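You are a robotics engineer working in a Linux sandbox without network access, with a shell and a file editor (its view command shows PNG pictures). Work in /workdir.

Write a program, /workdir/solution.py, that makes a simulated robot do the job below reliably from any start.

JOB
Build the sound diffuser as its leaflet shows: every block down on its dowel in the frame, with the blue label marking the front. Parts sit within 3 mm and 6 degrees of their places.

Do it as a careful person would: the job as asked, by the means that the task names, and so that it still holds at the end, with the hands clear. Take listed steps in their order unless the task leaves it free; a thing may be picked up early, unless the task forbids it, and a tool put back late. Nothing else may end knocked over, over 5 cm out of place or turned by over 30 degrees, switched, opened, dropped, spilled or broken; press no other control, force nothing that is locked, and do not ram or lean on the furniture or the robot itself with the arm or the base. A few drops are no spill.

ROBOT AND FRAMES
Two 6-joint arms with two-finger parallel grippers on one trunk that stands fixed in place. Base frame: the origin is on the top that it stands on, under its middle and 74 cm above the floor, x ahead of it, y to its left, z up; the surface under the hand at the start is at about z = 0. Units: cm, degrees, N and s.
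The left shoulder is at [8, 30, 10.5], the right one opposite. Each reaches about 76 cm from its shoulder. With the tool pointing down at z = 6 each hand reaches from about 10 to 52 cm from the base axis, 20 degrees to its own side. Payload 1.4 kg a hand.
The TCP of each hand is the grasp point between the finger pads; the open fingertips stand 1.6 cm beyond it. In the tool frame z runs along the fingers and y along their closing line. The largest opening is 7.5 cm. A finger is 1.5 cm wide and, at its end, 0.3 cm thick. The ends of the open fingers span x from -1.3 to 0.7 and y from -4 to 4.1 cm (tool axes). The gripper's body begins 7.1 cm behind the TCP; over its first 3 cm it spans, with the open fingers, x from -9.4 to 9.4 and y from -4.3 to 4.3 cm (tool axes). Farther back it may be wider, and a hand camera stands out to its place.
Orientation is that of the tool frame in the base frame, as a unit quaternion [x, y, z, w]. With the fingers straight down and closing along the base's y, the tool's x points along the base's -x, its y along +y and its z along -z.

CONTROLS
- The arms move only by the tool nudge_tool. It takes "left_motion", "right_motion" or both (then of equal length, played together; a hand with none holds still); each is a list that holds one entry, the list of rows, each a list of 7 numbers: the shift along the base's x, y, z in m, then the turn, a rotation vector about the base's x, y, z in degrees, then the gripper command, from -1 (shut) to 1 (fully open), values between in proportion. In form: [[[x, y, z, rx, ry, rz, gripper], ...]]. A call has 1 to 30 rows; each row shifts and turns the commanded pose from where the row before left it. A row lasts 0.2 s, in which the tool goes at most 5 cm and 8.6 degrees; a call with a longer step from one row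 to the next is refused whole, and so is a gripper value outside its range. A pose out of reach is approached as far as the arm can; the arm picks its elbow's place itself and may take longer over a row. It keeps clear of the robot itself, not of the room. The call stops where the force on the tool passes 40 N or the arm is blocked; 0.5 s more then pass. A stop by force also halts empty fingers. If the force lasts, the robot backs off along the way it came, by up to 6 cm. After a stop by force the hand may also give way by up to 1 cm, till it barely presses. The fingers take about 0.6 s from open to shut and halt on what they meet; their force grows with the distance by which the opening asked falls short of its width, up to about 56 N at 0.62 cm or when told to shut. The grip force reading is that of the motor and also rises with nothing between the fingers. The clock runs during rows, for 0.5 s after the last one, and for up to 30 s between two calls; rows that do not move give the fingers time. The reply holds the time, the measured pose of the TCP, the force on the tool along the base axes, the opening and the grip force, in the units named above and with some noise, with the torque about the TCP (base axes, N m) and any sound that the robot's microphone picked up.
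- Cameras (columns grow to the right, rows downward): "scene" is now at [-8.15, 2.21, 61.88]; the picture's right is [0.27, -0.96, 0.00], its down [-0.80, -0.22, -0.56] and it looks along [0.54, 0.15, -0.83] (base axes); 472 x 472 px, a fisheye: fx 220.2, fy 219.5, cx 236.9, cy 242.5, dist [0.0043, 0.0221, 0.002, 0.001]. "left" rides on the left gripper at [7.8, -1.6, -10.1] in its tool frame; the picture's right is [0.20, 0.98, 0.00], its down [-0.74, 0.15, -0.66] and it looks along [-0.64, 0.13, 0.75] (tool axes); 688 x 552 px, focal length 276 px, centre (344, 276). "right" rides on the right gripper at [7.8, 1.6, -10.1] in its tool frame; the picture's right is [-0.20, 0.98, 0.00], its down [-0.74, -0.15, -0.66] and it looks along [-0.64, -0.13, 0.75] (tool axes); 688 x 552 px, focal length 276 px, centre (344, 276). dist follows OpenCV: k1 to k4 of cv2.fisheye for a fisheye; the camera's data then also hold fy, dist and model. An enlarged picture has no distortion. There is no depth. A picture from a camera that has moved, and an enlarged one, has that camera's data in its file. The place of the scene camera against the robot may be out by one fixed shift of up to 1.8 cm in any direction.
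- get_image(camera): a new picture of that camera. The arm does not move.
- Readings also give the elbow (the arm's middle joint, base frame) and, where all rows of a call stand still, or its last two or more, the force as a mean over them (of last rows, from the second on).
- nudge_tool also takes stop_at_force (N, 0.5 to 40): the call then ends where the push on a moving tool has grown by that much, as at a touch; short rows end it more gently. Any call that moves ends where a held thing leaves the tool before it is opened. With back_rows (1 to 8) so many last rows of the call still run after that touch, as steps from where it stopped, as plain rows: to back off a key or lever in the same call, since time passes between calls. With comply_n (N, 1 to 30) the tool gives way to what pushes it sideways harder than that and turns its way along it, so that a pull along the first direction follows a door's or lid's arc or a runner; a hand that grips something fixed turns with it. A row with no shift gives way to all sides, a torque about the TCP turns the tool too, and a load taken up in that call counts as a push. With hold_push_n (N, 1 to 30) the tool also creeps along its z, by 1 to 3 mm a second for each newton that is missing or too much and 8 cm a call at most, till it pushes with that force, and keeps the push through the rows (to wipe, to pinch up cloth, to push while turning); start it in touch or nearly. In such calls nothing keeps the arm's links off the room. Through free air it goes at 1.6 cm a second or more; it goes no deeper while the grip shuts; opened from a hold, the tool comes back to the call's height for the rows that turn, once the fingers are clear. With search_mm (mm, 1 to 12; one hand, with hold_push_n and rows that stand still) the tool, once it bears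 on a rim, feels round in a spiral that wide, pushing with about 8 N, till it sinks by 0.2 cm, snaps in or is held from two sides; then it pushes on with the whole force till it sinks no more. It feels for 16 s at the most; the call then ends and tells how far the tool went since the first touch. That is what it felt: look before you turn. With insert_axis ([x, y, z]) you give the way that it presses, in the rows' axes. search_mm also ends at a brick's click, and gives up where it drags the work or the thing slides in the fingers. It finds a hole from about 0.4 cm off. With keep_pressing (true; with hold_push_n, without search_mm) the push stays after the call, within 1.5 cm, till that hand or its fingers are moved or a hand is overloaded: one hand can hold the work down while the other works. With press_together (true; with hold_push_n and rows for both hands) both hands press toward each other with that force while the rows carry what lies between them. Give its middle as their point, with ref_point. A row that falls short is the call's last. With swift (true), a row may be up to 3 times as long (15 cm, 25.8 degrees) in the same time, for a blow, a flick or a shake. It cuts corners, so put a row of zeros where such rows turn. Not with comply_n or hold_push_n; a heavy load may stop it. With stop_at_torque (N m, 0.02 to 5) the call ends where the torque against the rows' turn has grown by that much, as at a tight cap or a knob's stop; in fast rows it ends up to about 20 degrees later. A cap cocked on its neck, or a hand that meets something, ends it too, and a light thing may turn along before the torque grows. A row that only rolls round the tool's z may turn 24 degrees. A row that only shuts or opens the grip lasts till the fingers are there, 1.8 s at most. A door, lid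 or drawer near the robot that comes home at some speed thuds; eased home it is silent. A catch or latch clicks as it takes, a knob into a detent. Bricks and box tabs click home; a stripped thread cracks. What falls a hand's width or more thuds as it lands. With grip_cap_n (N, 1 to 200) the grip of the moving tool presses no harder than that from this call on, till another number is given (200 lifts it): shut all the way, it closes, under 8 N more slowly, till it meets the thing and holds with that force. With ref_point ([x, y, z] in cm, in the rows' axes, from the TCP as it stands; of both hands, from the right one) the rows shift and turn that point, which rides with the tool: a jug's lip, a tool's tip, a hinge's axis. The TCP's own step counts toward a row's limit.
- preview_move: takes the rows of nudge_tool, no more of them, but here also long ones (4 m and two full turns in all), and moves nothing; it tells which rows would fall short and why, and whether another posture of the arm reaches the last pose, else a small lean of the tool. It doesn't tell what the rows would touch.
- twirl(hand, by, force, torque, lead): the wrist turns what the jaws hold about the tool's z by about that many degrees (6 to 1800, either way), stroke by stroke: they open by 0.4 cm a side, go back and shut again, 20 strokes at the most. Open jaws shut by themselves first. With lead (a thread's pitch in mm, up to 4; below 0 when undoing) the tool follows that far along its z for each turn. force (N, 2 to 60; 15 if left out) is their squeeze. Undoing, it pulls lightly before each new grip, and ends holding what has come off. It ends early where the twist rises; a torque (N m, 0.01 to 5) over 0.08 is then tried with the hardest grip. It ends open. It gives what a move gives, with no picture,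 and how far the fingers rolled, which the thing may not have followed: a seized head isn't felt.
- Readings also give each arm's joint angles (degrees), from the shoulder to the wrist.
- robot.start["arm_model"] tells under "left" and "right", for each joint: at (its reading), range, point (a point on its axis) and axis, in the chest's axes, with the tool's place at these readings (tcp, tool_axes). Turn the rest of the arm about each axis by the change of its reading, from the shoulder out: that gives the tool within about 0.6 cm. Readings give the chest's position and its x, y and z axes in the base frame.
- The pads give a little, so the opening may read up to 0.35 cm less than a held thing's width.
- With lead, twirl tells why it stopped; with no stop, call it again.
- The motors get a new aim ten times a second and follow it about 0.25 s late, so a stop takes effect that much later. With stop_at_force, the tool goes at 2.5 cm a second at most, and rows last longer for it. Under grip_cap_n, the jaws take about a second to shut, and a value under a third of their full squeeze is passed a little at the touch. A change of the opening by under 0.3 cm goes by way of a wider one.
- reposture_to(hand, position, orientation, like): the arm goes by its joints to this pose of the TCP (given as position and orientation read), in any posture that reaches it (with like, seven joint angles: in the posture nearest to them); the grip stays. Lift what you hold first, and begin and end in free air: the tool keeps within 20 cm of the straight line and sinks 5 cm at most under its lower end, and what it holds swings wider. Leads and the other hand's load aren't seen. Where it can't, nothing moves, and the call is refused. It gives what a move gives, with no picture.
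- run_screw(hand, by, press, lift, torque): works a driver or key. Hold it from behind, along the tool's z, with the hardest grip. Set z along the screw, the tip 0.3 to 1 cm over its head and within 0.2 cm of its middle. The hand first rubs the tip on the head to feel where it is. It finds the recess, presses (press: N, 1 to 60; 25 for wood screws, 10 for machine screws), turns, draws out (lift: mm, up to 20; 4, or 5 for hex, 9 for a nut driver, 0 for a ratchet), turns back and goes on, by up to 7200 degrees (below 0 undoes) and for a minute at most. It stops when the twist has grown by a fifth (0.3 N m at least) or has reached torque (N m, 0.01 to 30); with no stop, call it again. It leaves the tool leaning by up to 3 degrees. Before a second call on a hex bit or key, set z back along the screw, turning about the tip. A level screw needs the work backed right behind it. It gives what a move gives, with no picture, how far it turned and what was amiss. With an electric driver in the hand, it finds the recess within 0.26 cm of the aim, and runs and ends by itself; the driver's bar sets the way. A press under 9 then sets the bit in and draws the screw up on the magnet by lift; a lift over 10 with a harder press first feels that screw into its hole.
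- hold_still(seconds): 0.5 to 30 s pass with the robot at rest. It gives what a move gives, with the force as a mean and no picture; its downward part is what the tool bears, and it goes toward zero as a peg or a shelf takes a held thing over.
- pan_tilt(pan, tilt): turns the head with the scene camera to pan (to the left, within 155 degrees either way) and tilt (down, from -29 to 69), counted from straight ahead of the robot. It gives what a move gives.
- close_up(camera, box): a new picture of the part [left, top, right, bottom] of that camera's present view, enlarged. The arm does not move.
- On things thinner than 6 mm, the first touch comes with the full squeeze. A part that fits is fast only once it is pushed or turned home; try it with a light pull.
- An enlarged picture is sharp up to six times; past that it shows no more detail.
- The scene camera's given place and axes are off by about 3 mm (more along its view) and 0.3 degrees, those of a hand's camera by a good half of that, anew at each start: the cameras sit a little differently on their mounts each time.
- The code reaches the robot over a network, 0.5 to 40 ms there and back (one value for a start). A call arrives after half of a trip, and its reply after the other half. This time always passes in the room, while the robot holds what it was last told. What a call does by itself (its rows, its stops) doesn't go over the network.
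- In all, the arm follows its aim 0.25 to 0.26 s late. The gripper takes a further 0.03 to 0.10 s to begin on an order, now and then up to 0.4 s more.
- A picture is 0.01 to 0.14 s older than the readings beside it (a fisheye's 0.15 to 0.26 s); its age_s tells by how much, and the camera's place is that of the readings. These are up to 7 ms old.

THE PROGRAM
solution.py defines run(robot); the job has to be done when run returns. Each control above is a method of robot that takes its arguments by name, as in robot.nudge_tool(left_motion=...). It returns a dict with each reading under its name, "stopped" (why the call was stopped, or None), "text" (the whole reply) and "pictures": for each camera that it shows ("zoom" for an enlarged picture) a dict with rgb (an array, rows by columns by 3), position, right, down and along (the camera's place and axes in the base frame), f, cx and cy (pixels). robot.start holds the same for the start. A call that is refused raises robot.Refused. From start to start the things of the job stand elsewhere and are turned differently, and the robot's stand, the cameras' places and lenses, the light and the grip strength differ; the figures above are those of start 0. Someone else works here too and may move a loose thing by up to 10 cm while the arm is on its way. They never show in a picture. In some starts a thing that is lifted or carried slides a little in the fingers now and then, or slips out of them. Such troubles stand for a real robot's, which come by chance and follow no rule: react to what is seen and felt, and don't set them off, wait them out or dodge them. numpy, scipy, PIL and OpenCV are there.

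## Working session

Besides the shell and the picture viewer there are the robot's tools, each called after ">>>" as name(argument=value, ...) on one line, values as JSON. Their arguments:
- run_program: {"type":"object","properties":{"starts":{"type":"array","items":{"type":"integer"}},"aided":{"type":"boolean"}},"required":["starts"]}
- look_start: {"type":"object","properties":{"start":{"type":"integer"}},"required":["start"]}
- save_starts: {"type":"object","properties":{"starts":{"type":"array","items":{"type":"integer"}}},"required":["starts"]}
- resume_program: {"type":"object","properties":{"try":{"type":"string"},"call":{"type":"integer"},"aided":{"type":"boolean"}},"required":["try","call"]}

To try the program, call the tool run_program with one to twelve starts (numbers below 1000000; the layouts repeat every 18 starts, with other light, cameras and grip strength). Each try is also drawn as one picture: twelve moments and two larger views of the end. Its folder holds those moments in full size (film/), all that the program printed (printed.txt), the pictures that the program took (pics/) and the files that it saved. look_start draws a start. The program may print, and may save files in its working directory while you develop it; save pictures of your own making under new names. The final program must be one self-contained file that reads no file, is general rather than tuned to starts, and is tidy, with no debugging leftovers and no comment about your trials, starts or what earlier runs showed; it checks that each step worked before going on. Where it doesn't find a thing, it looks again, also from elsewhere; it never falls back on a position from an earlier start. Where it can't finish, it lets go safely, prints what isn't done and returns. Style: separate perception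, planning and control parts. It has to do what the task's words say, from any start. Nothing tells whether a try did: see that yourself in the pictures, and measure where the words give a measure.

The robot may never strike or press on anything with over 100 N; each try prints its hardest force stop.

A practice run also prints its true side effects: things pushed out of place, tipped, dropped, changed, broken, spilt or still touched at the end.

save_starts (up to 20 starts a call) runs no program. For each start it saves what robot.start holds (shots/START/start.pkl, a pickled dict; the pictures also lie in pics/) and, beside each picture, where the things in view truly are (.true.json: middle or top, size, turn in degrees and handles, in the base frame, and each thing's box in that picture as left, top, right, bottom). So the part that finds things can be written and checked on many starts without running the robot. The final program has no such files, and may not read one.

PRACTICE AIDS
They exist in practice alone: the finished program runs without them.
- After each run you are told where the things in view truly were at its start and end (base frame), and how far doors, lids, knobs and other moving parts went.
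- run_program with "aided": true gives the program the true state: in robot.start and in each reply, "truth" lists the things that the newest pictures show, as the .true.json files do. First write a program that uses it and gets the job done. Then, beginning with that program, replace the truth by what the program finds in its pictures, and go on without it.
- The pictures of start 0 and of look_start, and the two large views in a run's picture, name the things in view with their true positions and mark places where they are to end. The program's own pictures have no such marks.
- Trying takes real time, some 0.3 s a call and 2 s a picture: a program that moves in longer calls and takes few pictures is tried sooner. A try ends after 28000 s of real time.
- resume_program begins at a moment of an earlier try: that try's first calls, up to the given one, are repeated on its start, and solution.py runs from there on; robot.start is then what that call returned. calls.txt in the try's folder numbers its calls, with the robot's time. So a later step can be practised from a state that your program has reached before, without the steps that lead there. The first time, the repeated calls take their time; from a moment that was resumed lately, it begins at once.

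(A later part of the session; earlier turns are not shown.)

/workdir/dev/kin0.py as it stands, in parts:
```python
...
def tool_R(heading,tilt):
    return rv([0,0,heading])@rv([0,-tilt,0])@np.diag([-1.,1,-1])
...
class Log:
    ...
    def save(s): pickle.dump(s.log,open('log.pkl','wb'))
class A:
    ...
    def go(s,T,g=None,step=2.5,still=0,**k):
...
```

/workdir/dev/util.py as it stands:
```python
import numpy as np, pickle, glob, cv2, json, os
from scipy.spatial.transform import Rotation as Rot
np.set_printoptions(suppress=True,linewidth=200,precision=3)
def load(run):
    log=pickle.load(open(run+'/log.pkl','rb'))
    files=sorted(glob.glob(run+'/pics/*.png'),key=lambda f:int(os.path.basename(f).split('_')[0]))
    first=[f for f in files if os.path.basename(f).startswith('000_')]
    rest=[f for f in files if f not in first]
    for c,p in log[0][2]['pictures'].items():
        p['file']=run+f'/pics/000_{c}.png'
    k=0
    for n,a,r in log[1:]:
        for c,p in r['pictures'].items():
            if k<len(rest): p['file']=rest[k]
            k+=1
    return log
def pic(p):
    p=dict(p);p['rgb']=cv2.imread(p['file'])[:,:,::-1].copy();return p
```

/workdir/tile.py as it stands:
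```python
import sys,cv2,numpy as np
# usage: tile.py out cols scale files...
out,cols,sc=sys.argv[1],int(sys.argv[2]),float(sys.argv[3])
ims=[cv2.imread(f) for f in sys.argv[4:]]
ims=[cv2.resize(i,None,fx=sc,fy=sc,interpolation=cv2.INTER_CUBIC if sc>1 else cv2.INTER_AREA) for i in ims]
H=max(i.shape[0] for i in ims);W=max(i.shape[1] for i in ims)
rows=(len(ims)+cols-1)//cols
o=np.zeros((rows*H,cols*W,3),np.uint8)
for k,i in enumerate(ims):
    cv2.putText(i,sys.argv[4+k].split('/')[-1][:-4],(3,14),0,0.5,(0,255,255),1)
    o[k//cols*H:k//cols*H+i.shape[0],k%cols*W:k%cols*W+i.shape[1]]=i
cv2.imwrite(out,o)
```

View /workdir/v/a.png

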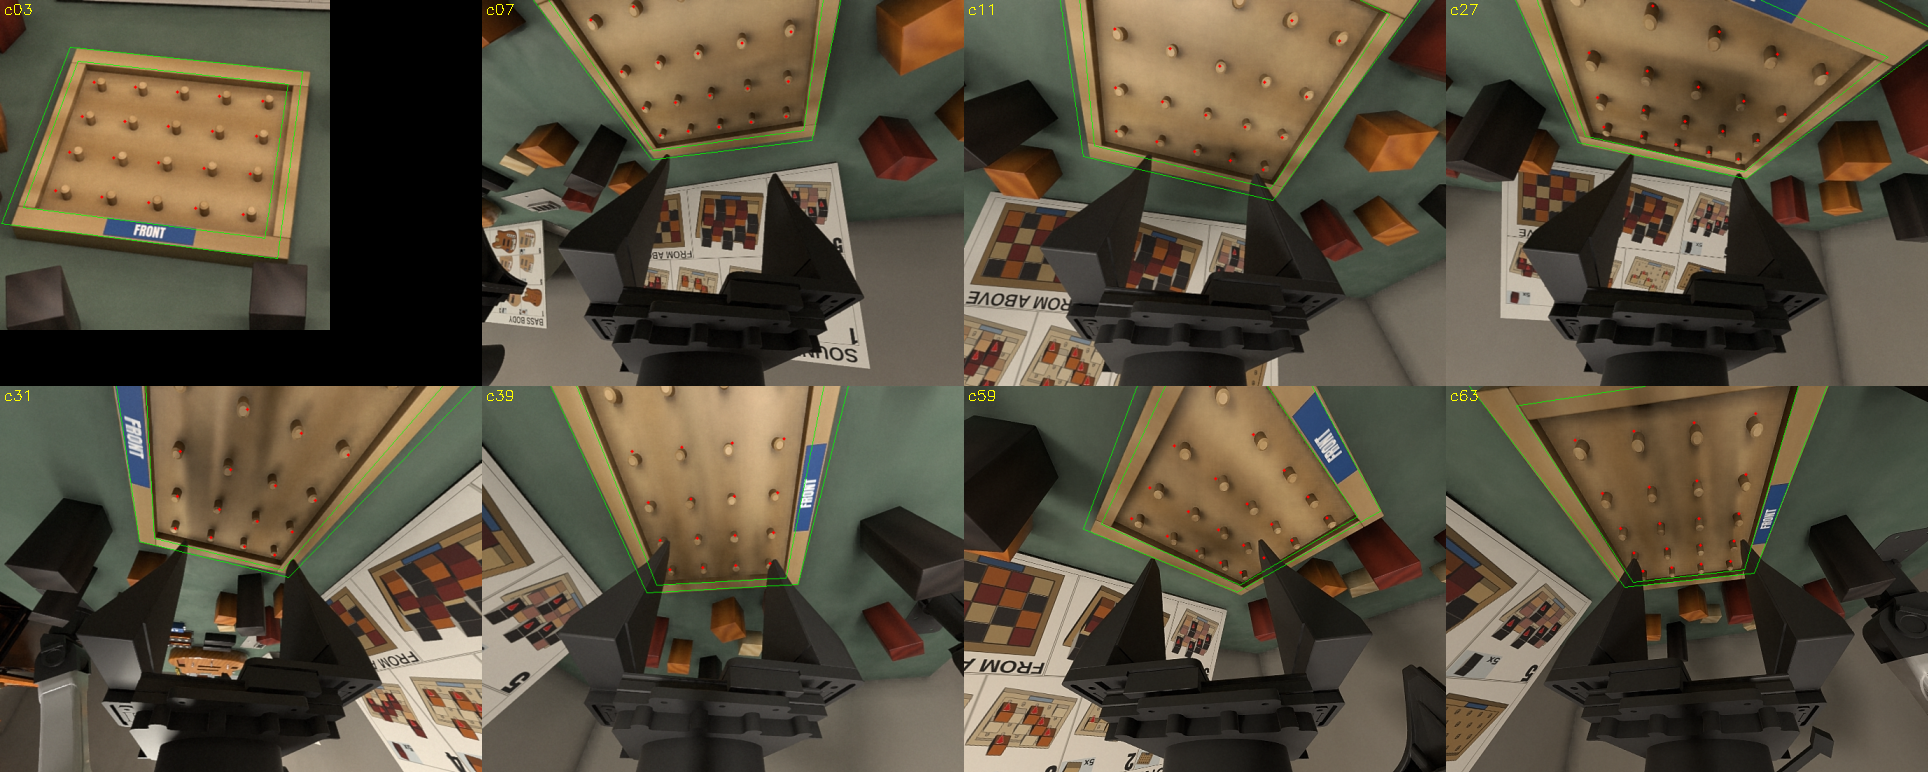

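```bash
cd /workdir; mkdir -p src; cat > src/a_base.py <<'E'
"""Builds the sound diffuser: twenty blocks go onto the dowels of the frame, as the leaflet shows."""
import itertools
from dataclasses import dataclass, field

import cv2
import numpy as np
from scipy.optimize import linear_sum_assignment
from scipy.spatial.transform import Rotation


# ======================================================================================
# Geometry (centimetres and degrees)
# ======================================================================================

def turn(vector):
    """Rotation matrix of a rotation vector."""
    return cv2.Rodrigues(np.radians(np.asarray(vector, float)))[0]


def turn_vector(matrix):
    return Rotation.from_matrix(matrix[:3, :3]).as_rotvec(degrees=True)


def pose(rotation=None, position=(0, 0, 0)):
    result = np.eye(4)
    if rotation is not None:
        result[:3, :3] = rotation
    result[:3, 3] = position
    return result


def flat_pose(x, y, z=0.0, yaw=0.0):
    return pose(turn([0, 0, yaw]), [x, y, z])


def inverse(transform):
    return pose(transform[:3, :3].T, -transform[:3, :3].T @ transform[:3, 3])


def apply(transform, points):
    return np.asarray(points, float) @ transform[:3, :3].T + transform[:3, 3]


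def moved(transform, shift=(0, 0, 0), spin=(0, 0, 0)):
    """The pose shifted along, and turned in place about, the outer axes."""
    return pose(turn(spin) @ transform[:3, :3], transform[:3, 3] + shift)


def difference(goal, start):
    """Shift and turn (six numbers) that lead from one pose to the other."""
    return np.r_[goal[:3, 3] - start[:3, 3], turn_vector(goal[:3, :3] @ start[:3, :3].T)]


def yaw_of(transform):
    return np.degrees(np.arctan2(transform[1, 0], transform[0, 0]))


def lean_of(transform):
    """Angle between the pose's z axis and the vertical."""
    return np.degrees(np.arccos(np.clip(transform[2, 2], -1, 1)))


def wrap(angle, period=360.0):
    return (angle + period / 2) % period - period / 2


def unit(vectors):
    return vectors / (np.linalg.norm(vectors, axis=-1, keepdims=True) + 1e-12)


def length(vector):
    return float(np.linalg.norm(vector))


CORNER_SIGNS = np.array(list(itertools.product((-1, 1), repeat=3)), float)
BOX_EDGES = np.array([(a, a | bit) for a in range(8) for bit in (1, 2, 4) if not a & bit])


@dataclass
class Box:
    """A cuboid, given by the pose of its middle and its half sizes."""
    pose: np.ndarray
    half: np.ndarray

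    def corners(self):
        return apply(self.pose, CORNER_SIGNS * self.half)

    def edges(self):
        return self.corners()[BOX_EDGES]

    def distance(self, points):
        """Signed distance of points from the surface."""
        beyond = np.abs((points - self.pose[:3, 3]) @ self.pose[:3, :3]) - self.half
        return np.linalg.norm(np.maximum(beyond, 0), axis=-1) + np.minimum(beyond.max(axis=-1), 0)

    def hides(self, eye, points, grow=-0.01):
        """Which of the points lie behind the box as seen from the eye."""
        start = (eye - self.pose[:3, 3]) @ self.pose[:3, :3]
        ray = (points - eye) @ self.pose[:3, :3] + 1e-12
        a, b = (-self.half - grow - start) / ray, (self.half + grow - start) / ray
        enter, leave = np.minimum(a, b).max(axis=-1), np.maximum(a, b).min(axis=-1)
        return (enter < leave) & (enter < 1) & (leave > 0)

E
cat > dev/fit0.py <<'E'
import sys;sys.path.insert(0,'dev');sys.path.insert(0,'src')
from util import *
from a_base import *
class View:
    def __init__(s,p):
        s.rgb=p['rgb'];R=np.array([p['right'],p['down'],p['along']]).T;u,_,v=np.linalg.svd(R)
        s.pose=pose(u@v,p['position']);s.f=p['f'];s.c=np.array([p['cx'],p['cy']])-.5
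        im=cv2.GaussianBlur(np.sqrt(s.rgb.astype(np.float32)+12)*16,(0,0),0.8)
        s.gx=cv2.Sobel(im,-1,1,0)/8;s.gy=cv2.Sobel(im,-1,0,1)/8
        s.mask=np.ones(s.rgb.shape[:2],bool)
    def project(s,X,T=None):
        T=s.pose if T is None else T
        Y=(X-T[:3,3])@T[:3,:3];return Y[...,:2]/np.maximum(Y[...,2:],.5)*s.f+s.c
    def profile(s,uv,n,r):
        k=np.arange(-r,r+1);m=(uv[:,None]+n[:,None]*k[None,:,None]).astype(np.float32)
        gx=cv2.remap(s.gx,m,None,cv2.INTER_CUBIC);gy=cv2.remap(s.gy,m,None,cv2.INTER_CUBIC)
        a=np.linalg.norm(gx*n[:,0,None,None]+gy*n[:,1,None,None],axis=2);b=np.linalg.norm(gy*n[:,0,None,None]-gx*n[:,1,None,None],axis=2)
        l,c,rr=a[:,:-2],a[:,1:-1],a[:,2:]
        peak=(c>l)&(c>=rr);g=np.maximum(c-2*b[:,1:-1]-1,0)
        w=peak*g/(g+6);off=k[1:-1]+np.clip(0.5*(l-rr)/np.minimum(l-2*c+rr,-1e-6),-.5,.5)
        return off,w
def solve(off,w,J,P,x0,coarse):
    # x0: current params relative to prior mean
    r=off.shape[1]//2;L=np.linalg.cholesky(P);Pi=np.linalg.inv(P);starts=[np.zeros(len(P))]
    if coarse:
        rng=np.random.default_rng(0);sm=cv2.GaussianBlur(cv2.dilate(w.astype(np.float32),np.ones((1,3))),(9,1),1.5)
        C=rng.normal(size=(3000,len(P)))@L.T-x0;sub=np.arange(0,len(J),max(1,len(J)//400))
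        idx=np.clip(np.rint(C@J[sub].T).astype(int)+r,0,2*r);sc=sm[sub[None],idx].sum(1)
        starts+=list(C[np.argsort(-sc)[:8]])
    o=np.argsort(-w,axis=1)[:,:6];off=np.take_along_axis(off,o,1);w=np.take_along_axis(w,o,1)
    best=None
    for d in starts:
        for sg in ([4,4,3,3,2,2,1.5,1.5,1.2] if coarse else [2,1.5,1.2,1,.8,.8]):
            e=off-(J@d)[:,None];k=w*np.exp(-.5*(e/sg)**2);t=k.sum(1);W=t/(t+.15);m=(k*off).sum(1)/(t+1e-9)
            H=J.T@(J*W[:,None])/(sg*sg*8);d=np.linalg.solve(H+Pi,J.T@(W*m)/(sg*sg*8)-Pi@x0)
        sc=k.max(1).sum()
        if best is None or sc>best[0]:best=(sc,d,W,m)
    return best
E
cat > dev/cal2.py <<'E'
from fit0 import *
from scipy.optimize import least_squares
log=load('runs/003_start2')
F=flat_pose(36.4,9.9,0,-96)
names='a b ai bf bb H floor p top r y0'.split()
g=np.array([11.05,9.55,9.85,7.9,7.9,2.5,1.2,3.9,2.2,0.35,0])
def model(g,eye):
    a,b,ai,bf,bb,H,fl,p,top,r,y0=g;P=[];Tn=[]
    def seg(A,B,n):
        A=np.array(A,float);B=np.array(B,float);t=(np.arange(n)+.5)/n;P.append(A+t[:,None]*(B-A));Tn.append(np.tile(unit(B-A),(n,1)))
    for (x,y1,y2,z) in[(a,b,b,H),(a,b,b,0),(ai,bf,bb,H),(ai,bf,bb,fl)]:
        c=[(x,-y1,z),(x,y2,z),(-x,y2,z),(-x,-y1,z)]
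        for k in range(4):seg(c[k],c[(k+1)%4],40)
    e=apply(inverse(F),eye)
    for i in range(5):
        for j in range(4):
            c=np.array([(i-2)*p,(j-1.5)*p+y0,0]);a0=np.arctan2(e[1]-c[1],e[0]-c[0])
            for z,an in((top,a0+np.arange(10)*np.pi/5),(fl,a0+np.array([-.7,0,.7]))):
                P.append(c+np.c_[r*np.cos(an),r*np.sin(an),0*an+z]);Tn.append(np.c_[-np.sin(an),np.cos(an),0*an])
    return apply(F,np.vstack(P)),np.vstack(Tn)@F[:3,:3].T
def boxes(g):
    a,b,ai,bf,bb,H,fl,p,top,r,y0=g
    def bx(x0,x1,y0,y1,z):return Box(F@flat_pose((x0+x1)/2,(y0+y1)/2,z/2),np.array([x1-x0,y1-y0,z])/2)
    return [bx(-a,a,-b,b,fl),bx(-a,-ai,-b,b,H),bx(ai,a,-b,b,H),bx(-a,a,-b,-bf,H),bx(-a,a,bb,b,H)]
V={}
for i,(n,k,r) in enumerate(log):
    if i==3 or (n=='get_image' and k['camera']!='scene' and i not in(52,55)):
        v=View(pic(list(r['pictures'].values())[0]));v.p0=v.pose.copy();v.x=np.zeros(6);V[i]=v
        if i!=3:
            m=np.ones((552,688),np.uint8)
            cv2.fillPoly(m,[np.array([[272,212],[258,420],[398,400],[405,235],[430,235],[560,420],[500,552],[150,552],[95,355]])],0)
            v.mask=(m if k['camera']=='left' else m[:,::-1])>0
for it in range(5):
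    M={}
    for i,v in V.items():
        for rad in([40,8,5] if it<2 else [5]):
            X,Tn=model(g,v.pose[:3,3]);uv=v.project(X);h,wd=v.mask.shape
            ok=(uv>3).all(1)&(uv<[wd-4,h-4]).all(1);ok[ok]=v.mask[uv[ok,1].astype(int),uv[ok,0].astype(int)]
            for b in boxes(g):ok&=~b.hides(v.pose[:3,3],X)
            X,Tn,uv=X[ok],Tn[ok],uv[ok];t=unit(v.project(X+.01*Tn)-uv);n=np.c_[-t[:,1],t[:,0]]
            f=lambda x:v.project(X,moved(v.p0,x[:3],x[3:]))
            J=np.array([((f(v.x+e*1e-3)-uv)*n).sum(1)*1e3 for e in np.eye(6)]).T
            P=np.diag(np.array([.6,.6,.6,2,2,2] if i!=3 else [1,1,1,.3,.3,.3])**2)
            sc,d,W,m=solve(*v.profile(uv,n,rad),J,P,v.x,rad>10);v.x=v.x+d;v.pose=moved(v.p0,v.x[:3],v.x[3:])
        M[i]=(ok,uv+n*m[:,None],n,np.sqrt(W))
    keys=list(V);free=[1,2,3,4,5,6,7,8,9,10]
    # Schur-free simple GN
    nP=len(free)+3;N=nP+6*len(keys);H=np.zeros((N,N));bb=np.zeros(N);rs=[]
    for k,i in enumerate(keys):
        v=V[i];ok,tg,n,w=M[i]
        def res(z):
            gg=g.copy();gg[free]+=z[:len(free)];x=v.x+z[nP:];X=model(gg,v.pose[:3,3])[0][ok]
            u=v.project(X,moved(v.p0,x[:3],x[3:]))
            if 3<i<53:u=(u-v.c)*(1+z[nP-3]/100)+v.c+z[nP-2:nP]
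            return ((u-tg)*n).sum(1)*w
        r0=res(np.zeros(nP+6));J=np.array([(res(e*1e-3)-r0)*1e3 for e in np.eye(nP+6)]).T
        ix=np.r_[np.arange(nP),nP+6*k+np.arange(6)];H[np.ix_(ix,ix)]+=J.T@J;bb[ix]-=J.T@r0;rs.append(np.sqrt((r0**2).sum()/(w**2).sum()))
    d=np.linalg.solve(H+1e-3*np.eye(N),bb);print('intr',d[nP-3:nP])
    H[nP-3:nP,nP-3:nP]+=1e12*np.eye(3);d=np.linalg.solve(H+1e-3*np.eye(N),bb)
    g[free]+=d[:len(free)]
    for k,i in enumerate(keys):v=V[i];v.x+=d[nP+6*k:nP+6*k+6];v.pose=moved(v.p0,v.x[:3],v.x[3:])
    print(dict(zip(names,g.round(3).tolist())),np.mean(rs))
for i,v in V.items():print(i,v.x,(M[i][3]**2).mean().round(2))
pickle.dump({i:(v.p0,v.pose) for i,v in V.items()},open('dev/cal2.pkl','wb'))
for i in (3,11,31,59):
    v=V[i];im=cv2.resize(v.rgb[:,:,::-1],None,fx=2,fy=2,interpolation=cv2.INTER_CUBIC)
    for u in v.project(model(g,v.pose[:3,3])[0][M[i][0]]):cv2.circle(im,tuple((u*2+.5).round().astype(int)),1,(0,255,0),-1)
    cv2.imwrite(f'v/c{i:02d}.png',im[:720,:940] if i==3 else im[:600,250:1190])
E
rm v/c*.png; time python3 dev/cal2.py;  python3 tile.py v/a.png 2 0.9 v/c*.png
```

```text
intr [-0.153  0.357 -0.502]
{'a': 11.05, 'b': 9.51, 'ai': 9.747, 'bf': 7.813, 'bb': 7.828, 'H': 2.301, 'floor': 1.181, 'p': 3.869, 'top': 2.252, 'r': 0.354, 'y0': 0.007} 0.7544017752292983
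intr [-0.502  0.156 -1.349]
{'a': 11.05, 'b': 9.516, 'ai': 9.682, 'bf': 7.78, 'bb': 7.738, 'H': 2.121, 'floor': 1.14, 'p': 3.848, 'top': 2.264, 'r': 0.363, 'y0': -0.011} 0.6294811735477713
intr [-0.567  0.077 -1.552]
{'a': 11.05, 'b': 9.518, 'ai': 9.678, 'bf': 7.776, 'bb': 7.734, 'H': 2.105, 'floor': 1.136, 'p': 3.848, 'top': 2.279, 'r': 0.371, 'y0': -0.007} 0.34618692867499484
intr [-0.568  0.068 -1.55 ]
{'a': 11.05, 'b': 9.519, 'ai': 9.677, 'bf': 7.775, 'bb': 7.733, 'H': 2.104, 'floor': 1.137, 'p': 3.848, 'top': 2.282, 'r': 0.375, 'y0': -0.006} 0.3158146425096628
intr [-0.554  0.064 -1.53 ]
{'a': 11.05, 'b': 9.519, 'ai': 9.676, 'bf': 7.774, 'bb': 7.733, 'H': 2.103, 'floor': 1.137, 'p': 3.848, 'top': 2.283, 'r': 0.376, 'y0': -0.005} 0.3090327718631679
3 [ 0.239  1.106 -0.334 -0.046  0.164 -0.434] 0.74
5 [-0.358  0.302 -0.167 -0.463 -0.748 -1.09 ] 0.73
7 [-0.169  0.162 -0.234 -0.165 -0.811 -1.17 ] 0.73
9 [-0.163  0.088 -0.258 -0.444 -0.834 -1.145] 0.72
11 [-0.314  0.176 -0.156 -0.666 -0.786 -1.395] 0.75
13 [-0.279  0.092 -0.157 -0.68  -0.962 -1.069] 0.76
15 [-0.193  0.244 -0.175 -0.478 -0.474 -0.857] 0.75
17 [-0.266  0.039 -0.196 -0.434 -0.613 -0.934] 0.75
19 [-0.195  0.272 -0.194 -0.66  -0.785 -0.951] 0.76
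21 [-0.242  0.239 -0.159 -0.515 -0.618 -0.914] 0.75
23 [-0.141  0.199 -0.269 -0.648 -0.889 -0.886] 0.76
25 [-0.361  0.321 -0.13  -0.307 -0.06  -1.201] 0.77
27 [-0.521  0.313 -0.268  0.091 -0.132 -1.505] 0.74
29 [-0.214  0.099 -0.299 -0.059 -1.116 -0.995] 0.73
31 [-0.025  0.008 -0.196 -0.086 -1.325 -0.83 ] 0.71
33 [ 0.02  -0.101 -0.359 -0.47  -0.867 -1.096] 0.72
35 [-0.098  0.103 -0.344 -0.465 -0.684 -1.449] 0.73
37 [-0.474  0.197 -0.189 -0.659 -0.697 -1.623] 0.75
39 [-0.679 -0.088  0.041 -0.773 -0.927 -1.523] 0.73
41 [-0.379  0.147 -0.133 -0.694 -0.512 -0.658] 0.74
43 [-0.278  0.182 -0.295  0.013 -0.806 -0.978] 0.71
45 [-0.322  0.265 -0.223 -0.242 -0.876 -1.255] 0.71
57 [ 0.158 -0.347 -0.284 -0.667  0.976  0.945] 0.76
59 [ 0.442 -0.535 -0.293 -0.741  1.1    0.39 ] 0.76
61 [ 0.496 -0.353 -0.385 -0.545  0.982  0.062] 0.76
63 [ 0.369 -0.288 -0.455 -0.928  0.979  0.694] 0.75
65 [ 0.447 -0.645 -0.395 -1.114  1.259  1.192] 0.73
67 [ 0.096 -0.435 -0.181 -0.48   1.518  0.898] 0.74
69 [ 0.312 -0.431 -0.302 -0.913  1.454  0.377] 0.76
real	0m8.524s
user	0m10.084s
sys	0m0.542s
```

View /workdir/v/a.png

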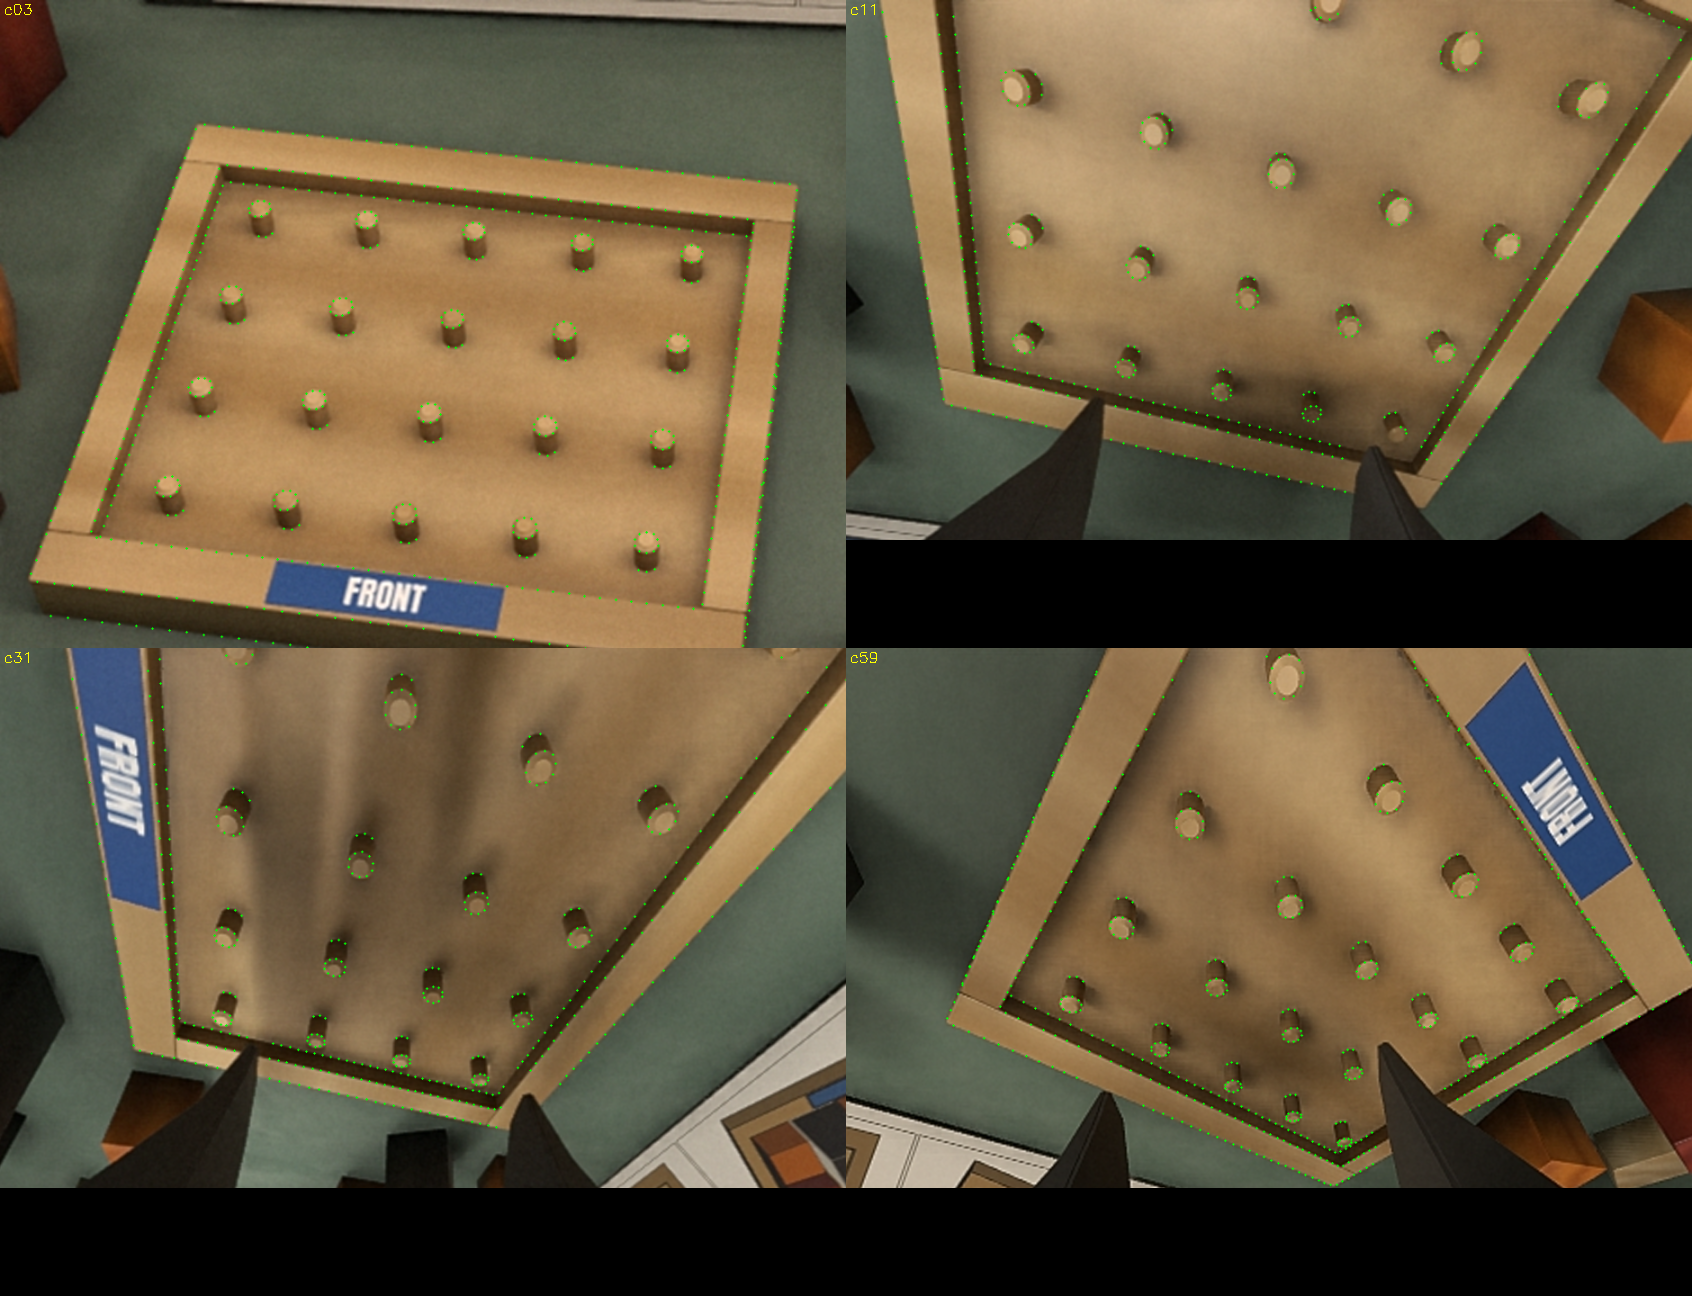

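```bash
cd /workdir; cat dev/kin0.py > solution.py; cat >> solution.py <<'E'
def run(robot):
    robot=Log(robot)
    L=A(robot,'left')
    P=lambda x,y,z,hd=0,t=15:pose(tool_R(hd,t),[x,y,z])
    L.go(P(40,29.6,16,0,20));L.go(P(38,12,14,-30,0))
    L.go(P(38,10,10))
    print('zero rows')
    for i in range(6):L.go(P(38,10,10))
    L.go(P(38,12,14,-30,0));L.go(P(38,10,10))
    print('hold')
    for i in range(4):
        r=robot.hold_still(seconds=1);print(r['t'],r['left_position'],r['left_wrist_force'],r['left_joint angles'])
    print('still rows')
    for n in (2,5,10,20):
        L.go(P(38,12,14,-30,0));L.go(P(38,10,10),still=n)
    print('small steps')
    for i in range(1,7):L.go(P(38,10+.1*i,10))
    for i in range(5,-1,-1):L.go(P(38,10+.1*i,10),still=3)
    for i in range(1,5):L.go(P(38+.1*i,10,10),still=3)
    print('down')
    for i in range(1,6):L.go(P(38.4,10,10-i*.8),step=.2)
    print('slow')
    L.go(P(38,12,14,-30,0));L.go(P(38,10,10),step=.2)
    robot.get_image(camera='left')
    robot.close_up(camera='left',box=[0,0,688,552])
    robot.close_up(camera='left',box=[150,0,550,320])
    robot.save()
E
```

```text
(no output)
```

>>> run_program(starts=[2], aided=true)

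```text
start 2: the program ran to its end; ended at 70 s after 49 calls; force stops 0; side effects: none; picture: runs/004_start2/film.png
truly, at the start (base frame, cm): diffuser frame middle [36.4, 9.9, 1.3], turned -96.0 degrees; diffuser block middle [50.2, 28.6, 3.4], turned -115.0 degrees; diffuser block middle [25.6, 45.2, 1.4], turned -70.0 degrees; diffuser block middle [41.0, -7.8, 4.4], turned -66.0 degrees; diffuser block middle [47.8, -9.2, 2.4], turned -90.0 degrees; diffuser block middle [14.4, -10.6, 4.4], turned -126.0 degrees; diffuser block middle [38.2, -14.7, 2.4], turned -96.0 degrees; diffuser block middle [20.1, 0.6, 4.4], turned 88.0 degrees; diffuser block middle [25.7, -13.0, 1.4], turned -68.0 degrees; diffuser block middle [30.4, 26.1, 3.4], turned -100.0 degrees; diffuser block middle [35.3, 35.5, 1.4], turned 162.0 degrees; diffuser block middle [19.0, 16.8, 4.4], turned -76.0 degrees; diffuser block middle [48.2, 35.9, 2.4], turned 159.0 degrees; diffuser block middle [14.7, 32.3, 3.4], turned -65.0 degrees; diffuser block middle [18.8, -20.0, 1.4], turned -115.0 degrees; diffuser block middle [23.3, 36.0, 3.4], turned -68.0 degrees
truly, at the end (base frame, cm): diffuser frame middle [36.4, 9.9, 1.3], turned -96.0 degrees; diffuser block middle [50.2, 28.6, 3.4], turned -115.0 degrees; diffuser block middle [41.0, -7.8, 4.4], turned -66.0 degrees; diffuser block middle [47.8, -9.2, 2.4], turned -90.0 degrees; diffuser block middle [14.4, -10.6, 4.4], turned -126.0 degrees; diffuser block middle [38.2, -14.7, 2.4], turned -96.0 degrees; diffuser block middle [20.1, 0.6, 4.4], turned 88.0 degrees; diffuser block middle [25.7, -13.0, 1.4], turned -68.0 degrees; diffuser block middle [30.4, 26.1, 3.4], turned -100.0 degrees; diffuser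 block middle [35.3, 35.5, 1.4], turned 162.0 degrees; diffuser block middle [19.0, 16.8, 4.4], turned -76.0 degrees; diffuser block middle [48.2, 35.9, 2.4], turned 159.0 degrees; diffuser block middle [14.7, 32.3, 3.4], turned -65.0 degrees; diffuser block middle [18.8, -20.0, 1.4], turned -115.0 degrees; diffuser block middle [23.3, 36.0, 3.4], turned -68.0 degrees; diffuser block middle [39.6, -24.5, 1.4], turned 105.0 degrees
9, 1.2] [31.5, 19.1, 0.0, 87.4, 61.2, 97.6, 30.7] 7.49 None []
31 left 45.4 cmd [38.  10.4 10. ] err [-0.18 -0.05 -0.11] [0.   0.52 0.  ] F [-1.7, 0.3, -0.9] [31.6, 19.2, 0.0, 87.2, 61.2, 97.6, 30.7] 7.49 None []
32 left 46.8 cmd [38.  10.3 10. ] err [-0.16 -0.08 -0.02] [-0.08  0.3  -0.24] F [-1.1, 1.6, -1.9] [31.8, 19.2, 0.0, 87.0, 61.2, 97.6, 30.8] 7.49 None []
33 left 48.1 cmd [38.  10.2 10. ] err [-0.13 -0.03  0.  ] [-0.08  0.18 -0.24] F [-2.2, 2.0, -0.4] [31.8, 19.2, 0.0, 86.9, 61.2, 97.6, 30.8] 7.49 None []
34 left 49.4 cmd [38.  10.1 10. ] err [-0.1  -0.02  0.05] [-0.18  0.07 -0.37] F [-3.1, 2.7, -0.3] [31.9, 19.3, 0.0, 86.7, 61.2, 97.6, 30.8] 7.49 None []
35 left 50.8 cmd [38. 10. 10.] err [-0.1  -0.02 -0.01] [-0.17  0.18 -0.48] F [-2.9, 2.3, 0.0] [32.0, 19.4, 0.0, 86.6, 61.2, 97.6, 30.8] 7.49 None []
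36 left 52.1 cmd [38.1 10.  10. ] err [-0.07 -0.01  0.04] [-0.18  0.07 -0.37] F [-2.7, 2.2, -1.2] [32.0, 19.6, 0.0, 86.3, 61.2, 97.6, 30.8] 7.49 None []
37 left 53.5 cmd [38.2 10.  10. ] err [-0.05 -0.08 -0.02] [-0.2   0.07 -0.26] F [-3.0, 2.3, -1.0] [31.9, 19.9, 0.0, 86.0, 61.2, 97.6, 30.8] 7.49 None []
38 left 54.8 cmd [38.3 10.  10. ] err [ 0.02 -0.09  0.04] [-0.33 -0.06 -0.16] F [-3.4, 2.1, -2.2] [31.8, 20.0, 0.0, 85.7, 61.2, 97.6, 30.8] 7.49 None []
39 left 56.1 cmd [38.4 10.  10. ] err [-0.01 -0.08  0.02] [-0.23 -0.06 -0.03] F [-3.5, 2.3, -1.7] [31.7, 20.2, 0.0, 85.5, 61.2, 97.6, 30.8] 7.49 None []
down
40 left 57.7 cmd [38.4 10.   9.2] err [-0.11 -0.07  0.17] [-0.1   0.3  -0.13] F [-1.3, 0.4, 1.8] [31.8, 20.4, 0.0, 86.6, 60.3, 97.6, 30.8] 7.49 None []
41 left 59.0 cmd [38.4 10.   8.4] err [-0.26  0.07  0.05] [ 0.01  0.52 -0.11] F [0.7, -1.8, 0.4] [31.7, 20.4, 0.0, 88.8, 58.4, 97.6, 30.8] 7.49 None []
42 left 60.5 cmd [38.4 10.   7.6] err [-0.3   0.    0.14] [ 0.01  0.41 -0.11] F [1.1, 0.2, 1.0] [31.8, 20.4, 0.0, 90.4, 56.7, 97.6, 30.8] 7.49 None []
43 left 61.9 cmd [38.4 10.   6.8] err [-0.16 -0.02  0.15] [ 0.01  0.41 -0.11] F [0.1, -0.3, 1.5] [31.8, 21.0, 0.0, 91.4, 55.1, 97.6, 30.9] 7.49 None []
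44 left 63.2 cmd [38.4 10.   6. ] err [-0.15 -0.05  0.18] [-0.1   0.3  -0.13] F [-1.0, 0.8, 0.8] [31.8, 21.2, 0.0, 92.8, 53.4, 97.6, 30.9] 7.49 None []
slow
45 left 64.8 cmd [38. 12. 14.] err [ 0.49 -0.26 -0.33] [-0.47 -1.77  1.29] F [-3.8, 2.1, -2.3] [29.5, 32.5, 0.0, 59.6, 86.0, 90.5, 0.8] 7.49 None []
46 left 69.9 cmd [38. 10. 10.] err [-0.22 -0.11  0.02] [ 0.2   0.99 -0.67] F [2.5, -1.5, 0.4] [32.2, 20.2, 0.0, 85.4, 62.5, 97.4, 30.7] 7.49 None []
```

```bash
cd /workdir; cat runs/004_start2/printed.txt | cut -c1-170 | grep -v '12. 14' | head -32| sed 's/left//;s/7.49 None.*//'
```

```text
1  1.1 cmd [40.  29.6 16. ] err [-0.66 -0.08 -0.11] [-0.34  2.05 -0.06] F [3.4, 0.5, 1.3] [0.6, 6.8, 0.0, 89.3, 65.9, 89.8, 0.6] 
3  4.8 cmd [38. 10. 10.] err [-0.31  0.27 -0.09] [ 0.19  1.67 -1.48] F [2.7, -1.6, 1.1] [31.6, 20.0, 0.0, 85.9, 62.6, 96.9, 29.5] 
zero rows
4  5.6 cmd [38. 10. 10.] err [ 0.04  0.09 -0.09] [-0.2   0.75 -0.26] F [2.9, -1.9, 1.6] [31.7, 20.0, 0.0, 85.9, 61.8, 97.2, 30.6] 
5  6.3 cmd [38. 10. 10.] err [ 0.03  0.09 -0.09] [-0.2   0.75 -0.26] F [3.5, -2.1, 0.0] [31.7, 20.0, 0.0, 85.9, 61.8, 97.2, 30.6] 
6  7.0 cmd [38. 10. 10.] err [ 0.03  0.09 -0.09] [-0.2   0.75 -0.26] F [3.1, -1.1, 0.7] [31.7, 20.0, 0.0, 85.9, 61.8, 97.2, 30.6] 
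7  7.8 cmd [38. 10. 10.] err [ 0.03  0.09 -0.09] [-0.2   0.75 -0.26] F [3.8, -1.3, 1.0] [31.7, 20.0, 0.0, 85.9, 61.8, 97.2, 30.6] 
8  8.5 cmd [38. 10. 10.] err [ 0.02  0.09 -0.09] [-0.2   0.75 -0.26] F [3.5, -0.9, 1.1] [31.7, 20.0, 0.0, 85.9, 61.8, 97.2, 30.6] 
9  9.3 cmd [38. 10. 10.] err [ 0.02  0.09 -0.09] [-0.2   0.75 -0.26] F [3.1, -1.6, 0.5] [31.7, 20.0, 0.0, 85.9, 61.8, 97.2, 30.6] 
11  12.3 cmd [38. 10. 10.] err [-0.48  0.25 -0.06] [ 0.44  1.67 -1.56] F [2.5, -1.1, 0.2] [31.9, 19.9, 0.0, 86.0, 62.7, 97.0, 29.5] 
hold
13.9 [37.9, 10.01, 9.94] [3.0, -1.6, 1.7] [32.0, 19.8, 0.0, 86.1, 61.7, 97.5, 30.7]
15.4 [37.89, 10.01, 9.94] [3.7, -1.1, 1.4] [32.0, 19.8, 0.0, 86.1, 61.7, 97.5, 30.7]
16.9 [37.89, 10.01, 9.94] [2.5, -0.7, -0.1] [32.0, 19.8, 0.0, 86.2, 61.7, 97.5, 30.7]
18.5 [37.88, 10.01, 9.94] [2.6, -1.0, -0.1] [32.0, 19.8, 0.0, 86.2, 61.7, 97.5, 30.7]
still rows
17  22.1 cmd [38. 10. 10.] err [-0.14  0.   -0.2 ] [-0.15  0.64 -0.6 ] F [3.8, -1.9, 1.2] [32.0, 19.8, 0.0, 86.5, 61.3, 97.4, 30.6] 
19  26.1 cmd [38. 10. 10.] err [-0.23  0.   -0.18] [-0.15  0.75 -0.6 ] F [3.9, -2.0, 1.2] [32.0, 19.6, 0.0, 86.7, 61.3, 97.2, 30.7] 
21  31.2 cmd [38. 10. 10.] err [-0.13  0.22 -0.13] [-0.17  0.64 -0.48] F [3.6, -1.7, 0.8] [31.6, 19.6, 0.0, 86.6, 61.4, 97.2, 30.4] 
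23  38.3 cmd [38. 10. 10.] err [-0.28  0.12 -0.06] [ 0.06  0.64 -0.45] F [2.5, -0.5, 1.3] [32.0, 19.5, 0.0, 86.5, 61.7, 97.5, 30.8] 
small steps
24  39.0 cmd [38.  10.1 10. ] err [-0.28  0.02 -0.06] [ 0.06  0.64 -0.45] F [3.0, -1.2, 0.2] [32.0, 19.5, 0.0, 86.5, 61.7, 97.5, 30.8] 
25  39.8 cmd [38.  10.2 10. ] err [-0.26  0.02 -0.12] [ 0.04  0.75 -0.34] F [3.7, -2.4, 0.7] [31.9, 19.5, 0.0, 86.7, 61.6, 97.5, 30.8] 
26  40.5 cmd [38.  10.3 10. ] err [-0.23  0.01 -0.14] [ 0.14  0.75 -0.21] F [2.5, -3.1, 0.7] [31.7, 19.4, 0.0, 86.9, 61.5, 97.5, 30.8] 
27  41.2 cmd [38.  10.4 10. ] err [-0.32 -0.04 -0.18] [ 0.14  0.75 -0.21] F [4.2, -2.2, 1.0] [31.7, 19.2, 0.0, 87.3, 61.3, 97.5, 30.8] 
28  42.0 cmd [38.  10.5 10. ] err [-0.27 -0.1  -0.15] [ 0.13  0.64 -0.1 ] F [2.0, -1.7, 1.3] [31.6, 19.1, 0.0, 87.3, 61.3, 97.5, 30.7] 
29  42.7 cmd [38.  10.6 10. ] err [-0.25 -0.13 -0.19] [0.11 0.64 0.01] F [3.2, -3.0, 1.0] [31.5, 19.1, 0.0, 87.4, 61.2, 97.5, 30.7] 
30  44.1 cmd [38.  10.5 10. ] err [-0.24 -0.04 -0.2 ] [0.11 0.64 0.01] F [1.5, -0.9, 1.2] [31.5, 19.1, 0.0, 87.4, 61.2, 97.6, 30.7] 
31  45.4 cmd [38.  10.4 10. ] err [-0.18 -0.05 -0.11] [0.   0.52 0.  ] F [-1.7, 0.3, -0.9] [31.6, 19.2, 0.0, 87.2, 61.2, 97.6, 30.7] 
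32  46.8 cmd [38.  10.3 10. ] err [-0.16 -0.08 -0.02] [-0.08  0.3  -0.24] F [-1.1, 1.6, -1.9] [31.8, 19.2, 0.0, 87.0, 61.2, 97.6, 30.8] 
33  48.1 cmd [38.  10.2 10. ] err [-0.13 -0.03  0.  ] [-0.08  0.18 -0.24] F [-2.2, 2.0, -0.4] [31.8, 19.2, 0.0, 86.9, 61.2, 97.6, 30.8] 
34  49.4 cmd [38.  10.1 10. ] err [-0.1  -0.02  0.05] [-0.18  0.07 -0.37] F [-3.1, 2.7, -0.3] [31.9, 19.3, 0.0, 86.7, 61.2, 97.6, 30.8] 
```

```bash
cd /workdir; cat dev/kin0.py > solution.py; cat >> solution.py <<'E'
import cv2
def zoom(robot,X,half):
    p=robot.start['pictures']['scene'];R=np.array([p['right'],p['down'],p['along']]);Y=R@(np.array(X)-p['position'])
    K=np.array([[p['f'],0,p['cx']],[0,p['fy'],p['cy']],[0,0,1]])
    u=cv2.fisheye.projectPoints(Y.reshape(1,1,3),np.zeros(3),np.zeros(3),K,p['dist'])[0].ravel();h=half/np.linalg.norm(Y)*p['f']
    return robot.close_up(camera='scene',box=[int(v) for v in(u[0]-h,u[1]-h,u[0]+h,u[1]+h)])
def run(robot):
    robot=Log(robot)
    L=A(robot,'left');R=A(robot,'right')
    P=lambda x,y,z,hd=0,t=15:pose(tool_R(hd,t),[x,y,z])
    L.go(P(40,29.6,16,0,20));L.go(P(34,10,14,-30,10));L.go(P(31,10,6,-10,-10))
    for g in (1,.5,0,-.5,-1,0):
        L.go(L.cmd,g=g,still=3);robot.get_image(camera='left')
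    L.go(P(34,10,14,-30,10));L.go(P(34,10,25,-30,40))
    z=np.array([.3,-.95,.117]);z/=np.linalg.norm(z);v=np.array([-.69,-.13,.71]);v-=z*(v@z);v/=np.linalg.norm(v)
    for x in (v,np.cross(v,z),-np.cross(v,z),-v):
        T=pose(np.array([x,np.cross(z,x),z]).T,[24,-3,32])
        try:
            r=robot.reposture_to(hand='left',position=T[:3,3].tolist(),orientation=Rot.from_matrix(T[:3,:3]).as_quat().tolist());L.cmd=T
            L.go(T,still=2);zoom(robot,T[:3,3]-6*z,13)
        except robot.Refused as e:print(e)
    T=P(35,35,25,0,40);robot.reposture_to(hand='left',position=T[:3,3].tolist(),orientation=Rot.from_matrix(T[:3,:3]).as_quat().tolist());L.cmd=T
    R.go(P(39.3,-24.3,10,15,10));R.go(P(39.3,-24.3,6,15,10),g=.6,still=2);robot.get_image(camera='right')
    R.go(P(39.3,-24.3,3,15,10),step=1,still=2);robot.get_image(camera='right')
    r=R.go(R.cmd,g=-1,still=3);robot.get_image(camera='right');print(r['text'])
    R.go(P(39.3,-24.3,14,15,10),still=2);robot.get_image(camera='right')
    R.go(P(35,-20,30,40,60))
    z=np.array([-.4,.7,.6]);z/=np.linalg.norm(z);x=np.array([0,0,-1.]);x-=z*(x@z);x/=np.linalg.norm(x)
    T=pose(np.array([x,np.cross(z,x),z]).T,[12,-8,45]);T0=R.cmd
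    try:
        r=robot.reposture_to(hand='right',position=T[:3,3].tolist(),orientation=Rot.from_matrix(T[:3,:3]).as_quat().tolist());R.cmd=T
        R.go(T,still=2);zoom(robot,T[:3,3]+2*z,4)
    except robot.Refused as e:print(e)
    robot.save()
E
```

```text
(no output)
```

>>> run_program(starts=[2], aided=true)

```text
start 2: the program ran to its end; ended at 34 s after 37 calls; force stops 0; side effects: df cream is still touched; picture: runs/005_start2/film.png
truly, at the start (base frame, cm): diffuser frame middle [36.4, 9.9, 1.3], turned -96.0 degrees; diffuser block middle [50.2, 28.6, 3.4], turned -115.0 degrees; diffuser block middle [25.6, 45.2, 1.4], turned -70.0 degrees; diffuser block middle [41.0, -7.8, 4.4], turned -66.0 degrees; diffuser block middle [47.8, -9.2, 2.4], turned -90.0 degrees; diffuser block middle [14.4, -10.6, 4.4], turned -126.0 degrees; diffuser block middle [38.2, -14.7, 2.4], turned -96.0 degrees; diffuser block middle [20.1, 0.6, 4.4], turned 88.0 degrees; diffuser block middle [25.7, -13.0, 1.4], turned -68.0 degrees; diffuser block middle [30.4, 26.1, 3.4], turned -100.0 degrees; diffuser block middle [35.3, 35.5, 1.4], turned 162.0 degrees; diffuser block middle [19.0, 16.8, 4.4], turned -76.0 degrees; diffuser block middle [48.2, 35.9, 2.4], turned 159.0 degrees; diffuser block middle [14.7, 32.3, 3.4], turned -65.0 degrees; diffuser block middle [18.8, -20.0, 1.4], turned -115.0 degrees; diffuser block middle [23.3, 36.0, 3.4], turned -68.0 degrees
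truly, at the end (base frame, cm): diffuser frame middle [36.4, 9.9, 1.3], turned -96.0 degrees; diffuser block middle [50.2, 28.6, 3.4], turned -115.0 degrees; diffuser block middle [25.6, 45.2, 1.4], turned -70.0 degrees; diffuser block middle [41.0, -7.8, 4.4], turned -66.0 degrees; diffuser block middle [47.8, -9.2, 2.4], turned -90.0 degrees; diffuser block middle [14.4, -10.6, 4.4], turned -126.0 degrees; diffuser block middle [38.2, -14.7, 2.4], turned -96.0 degrees; diffuser block middle [20.1, 0.6, 4.4], turned 88.0 degrees; diffuser block middle [25.7, -13.0, 1.4], turned -68.0 degrees; diffuser block middle [30.4, 26.1, 3.4], turned -100.0 degrees; diffuser block middle [35.3, 35.5, 1.4], turned 162.0 degrees; diffuser block middle [19.0, 16.8, 4.4], turned -76.0 degrees; diffuser block middle [48.2, 35.9, 2.4], turned 159.0 degrees; diffuser block middle [14.7, 32.3, 3.4], turned -65.0 degrees; diffuser block middle [18.8, -20.0, 1.4], turned -115.0 degrees; diffuser block middle [23.3, 36.0, 3.4], turned -68.0 degrees
md [34. 10. 14.] err [-0.19  0.11 -0.11] [0.09 1.33 1.01] F [0.6, -0.4, -0.6] [34.9, 17.0, 0.0, 80.9, 73.2, 90.3, 6.0] 3.81 None []
17 left 17.6 cmd [34. 10. 25.] err [-0.31  0.06 -0.05] [ 0.59  1.28 -0.12] F [1.1, -0.2, 1.3] [37.1, -5.7, 0.0, 86.9, 60.5, 94.2, 5.6] 3.81 None []
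it found no way there; nothing moved
it found no way there; nothing moved
19 left 20.1 cmd [24. -3. 32.] err [ 0.18 -0.01 -0.27] [ 0.5  -0.05  0.66] F [1.3, -1.1, 1.3] [45.2, -26.8, 0.0, 135.1, -25.3, 63.5, 48.7] 3.81 None []
22 left 22.6 cmd [24. -3. 32.] err [-0.06 -0.06  0.18] [-0.49  0.11 -0.47] F [1.0, -0.9, 0.1] [60.6, -32.3, 0.0, 137.2, -22.3, 77.7, -42.5] 3.81 None []
25 right 25.4 cmd [ 39.3 -24.3  10. ] err [-0.48 -0.1  -0.03] [-0.42  1.63 -0.83] F [3.2, 0.5, 0.2] [10.0, 15.4, 0.0, 91.9, 64.4, 89.4, -4.1] 7.49 None []
26 right 26.7 cmd [ 39.3 -24.3   6. ] err [-0.17  0.05  0.07] [-0.16  0.14 -0.25] F [-0.4, 0.4, 1.7] [10.1, 15.9, 0.0, 100.2, 54.1, 89.3, -4.6] 6.02 None []
28 right 28.3 cmd [ 39.3 -24.3   3. ] err [-0.11  0.01  0.09] [-0.13  0.03 -0.36] F [-0.6, 0.3, 1.1] [10.0, 17.7, 0.0, 104.9, 47.6, 89.3, -4.6] 6.02 None []
30 right 29.9 cmd [ 39.3 -24.3   3. ] err [-0.11  0.06  0.05] [-0.16  0.14 -0.25] F [-2.8, -1.7, 0.9] [10.1, 17.8, 0.0, 104.8, 47.6, 89.3, -4.6] 3.65 None []
t: 29.9
left_position: [35.17, 35.09, 25.07]
left_orientation: [0.004, 0.938, 0.003, 0.345]
left_wrist_force: [-1.5, -1.1, -1.7]
left_mean force: [-1.34, -0.15, -1.7]
left_moment: [0.0, -0.05, -0.06]
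left_opening: 3.81
left_grip_force: 0.0
left_joint angles: [-12.9, -16.3, 0.0, 95.6, 61.0, 81.9, -10.5]
left_elbow: [0.7, 28.81, 35.78]
right_position: [39.19, -24.24, 3.05]
right_orientation: [-0.128, 0.988, 0.01, 0.085]
right_wrist_force: [-2.8, -1.7, 0.9]
right_mean force: [-2.81, -0.44, 1.34]
right_moment: [0.01, -0.03, -0.02]
right_opening: 3.65
right_grip_force: 58.2
right_joint angles: [10.1, 17.8, 0.0, 104.8, 47.6, 89.3, -4.6]
right_elbow: [15.9, -28.2, 35.61]
right joints allow a turn about the tool's z of: [130.0, -110.0]
chest position: [-0.0, 0.01, 10.5]
chest axes: [[1.0, 0.0, 0.0], [0.0, 1.0, 0.0], [0.0, 0.0, 1.0]]
head pan, tilt: [2.0, 46.9]
32 right 31.8 cmd [ 39.3 -24.3  14. ] err [ 0.19  0.06 -0.08] [-0.03  0.05 -0.24] F [-1.0, 0.6, -1.8] [10.0, 15.4, 0.0, 82.9, 71.7, 89.3, -4.7] 3.65 None []
34 right 34.0 cmd [ 35. -20.  30.] err [-0.32 -0.33 -0.48] [-0.54  1.57 -1.26] F [-0.4, 0.1, 0.7] [6.4, -23.9, 0.0, 100.0, 50.1, 62.6, -17.9] 3.65 None []
it found no way there; nothing moved
```

```bash
cd /workdir; R=runs/005_start2; python3 tile.py v/a.png 3 0.9 $(ls $R/pics/*right.png | tail -4) $R/pics/*zoom.png 
```

```text
(no output)
```

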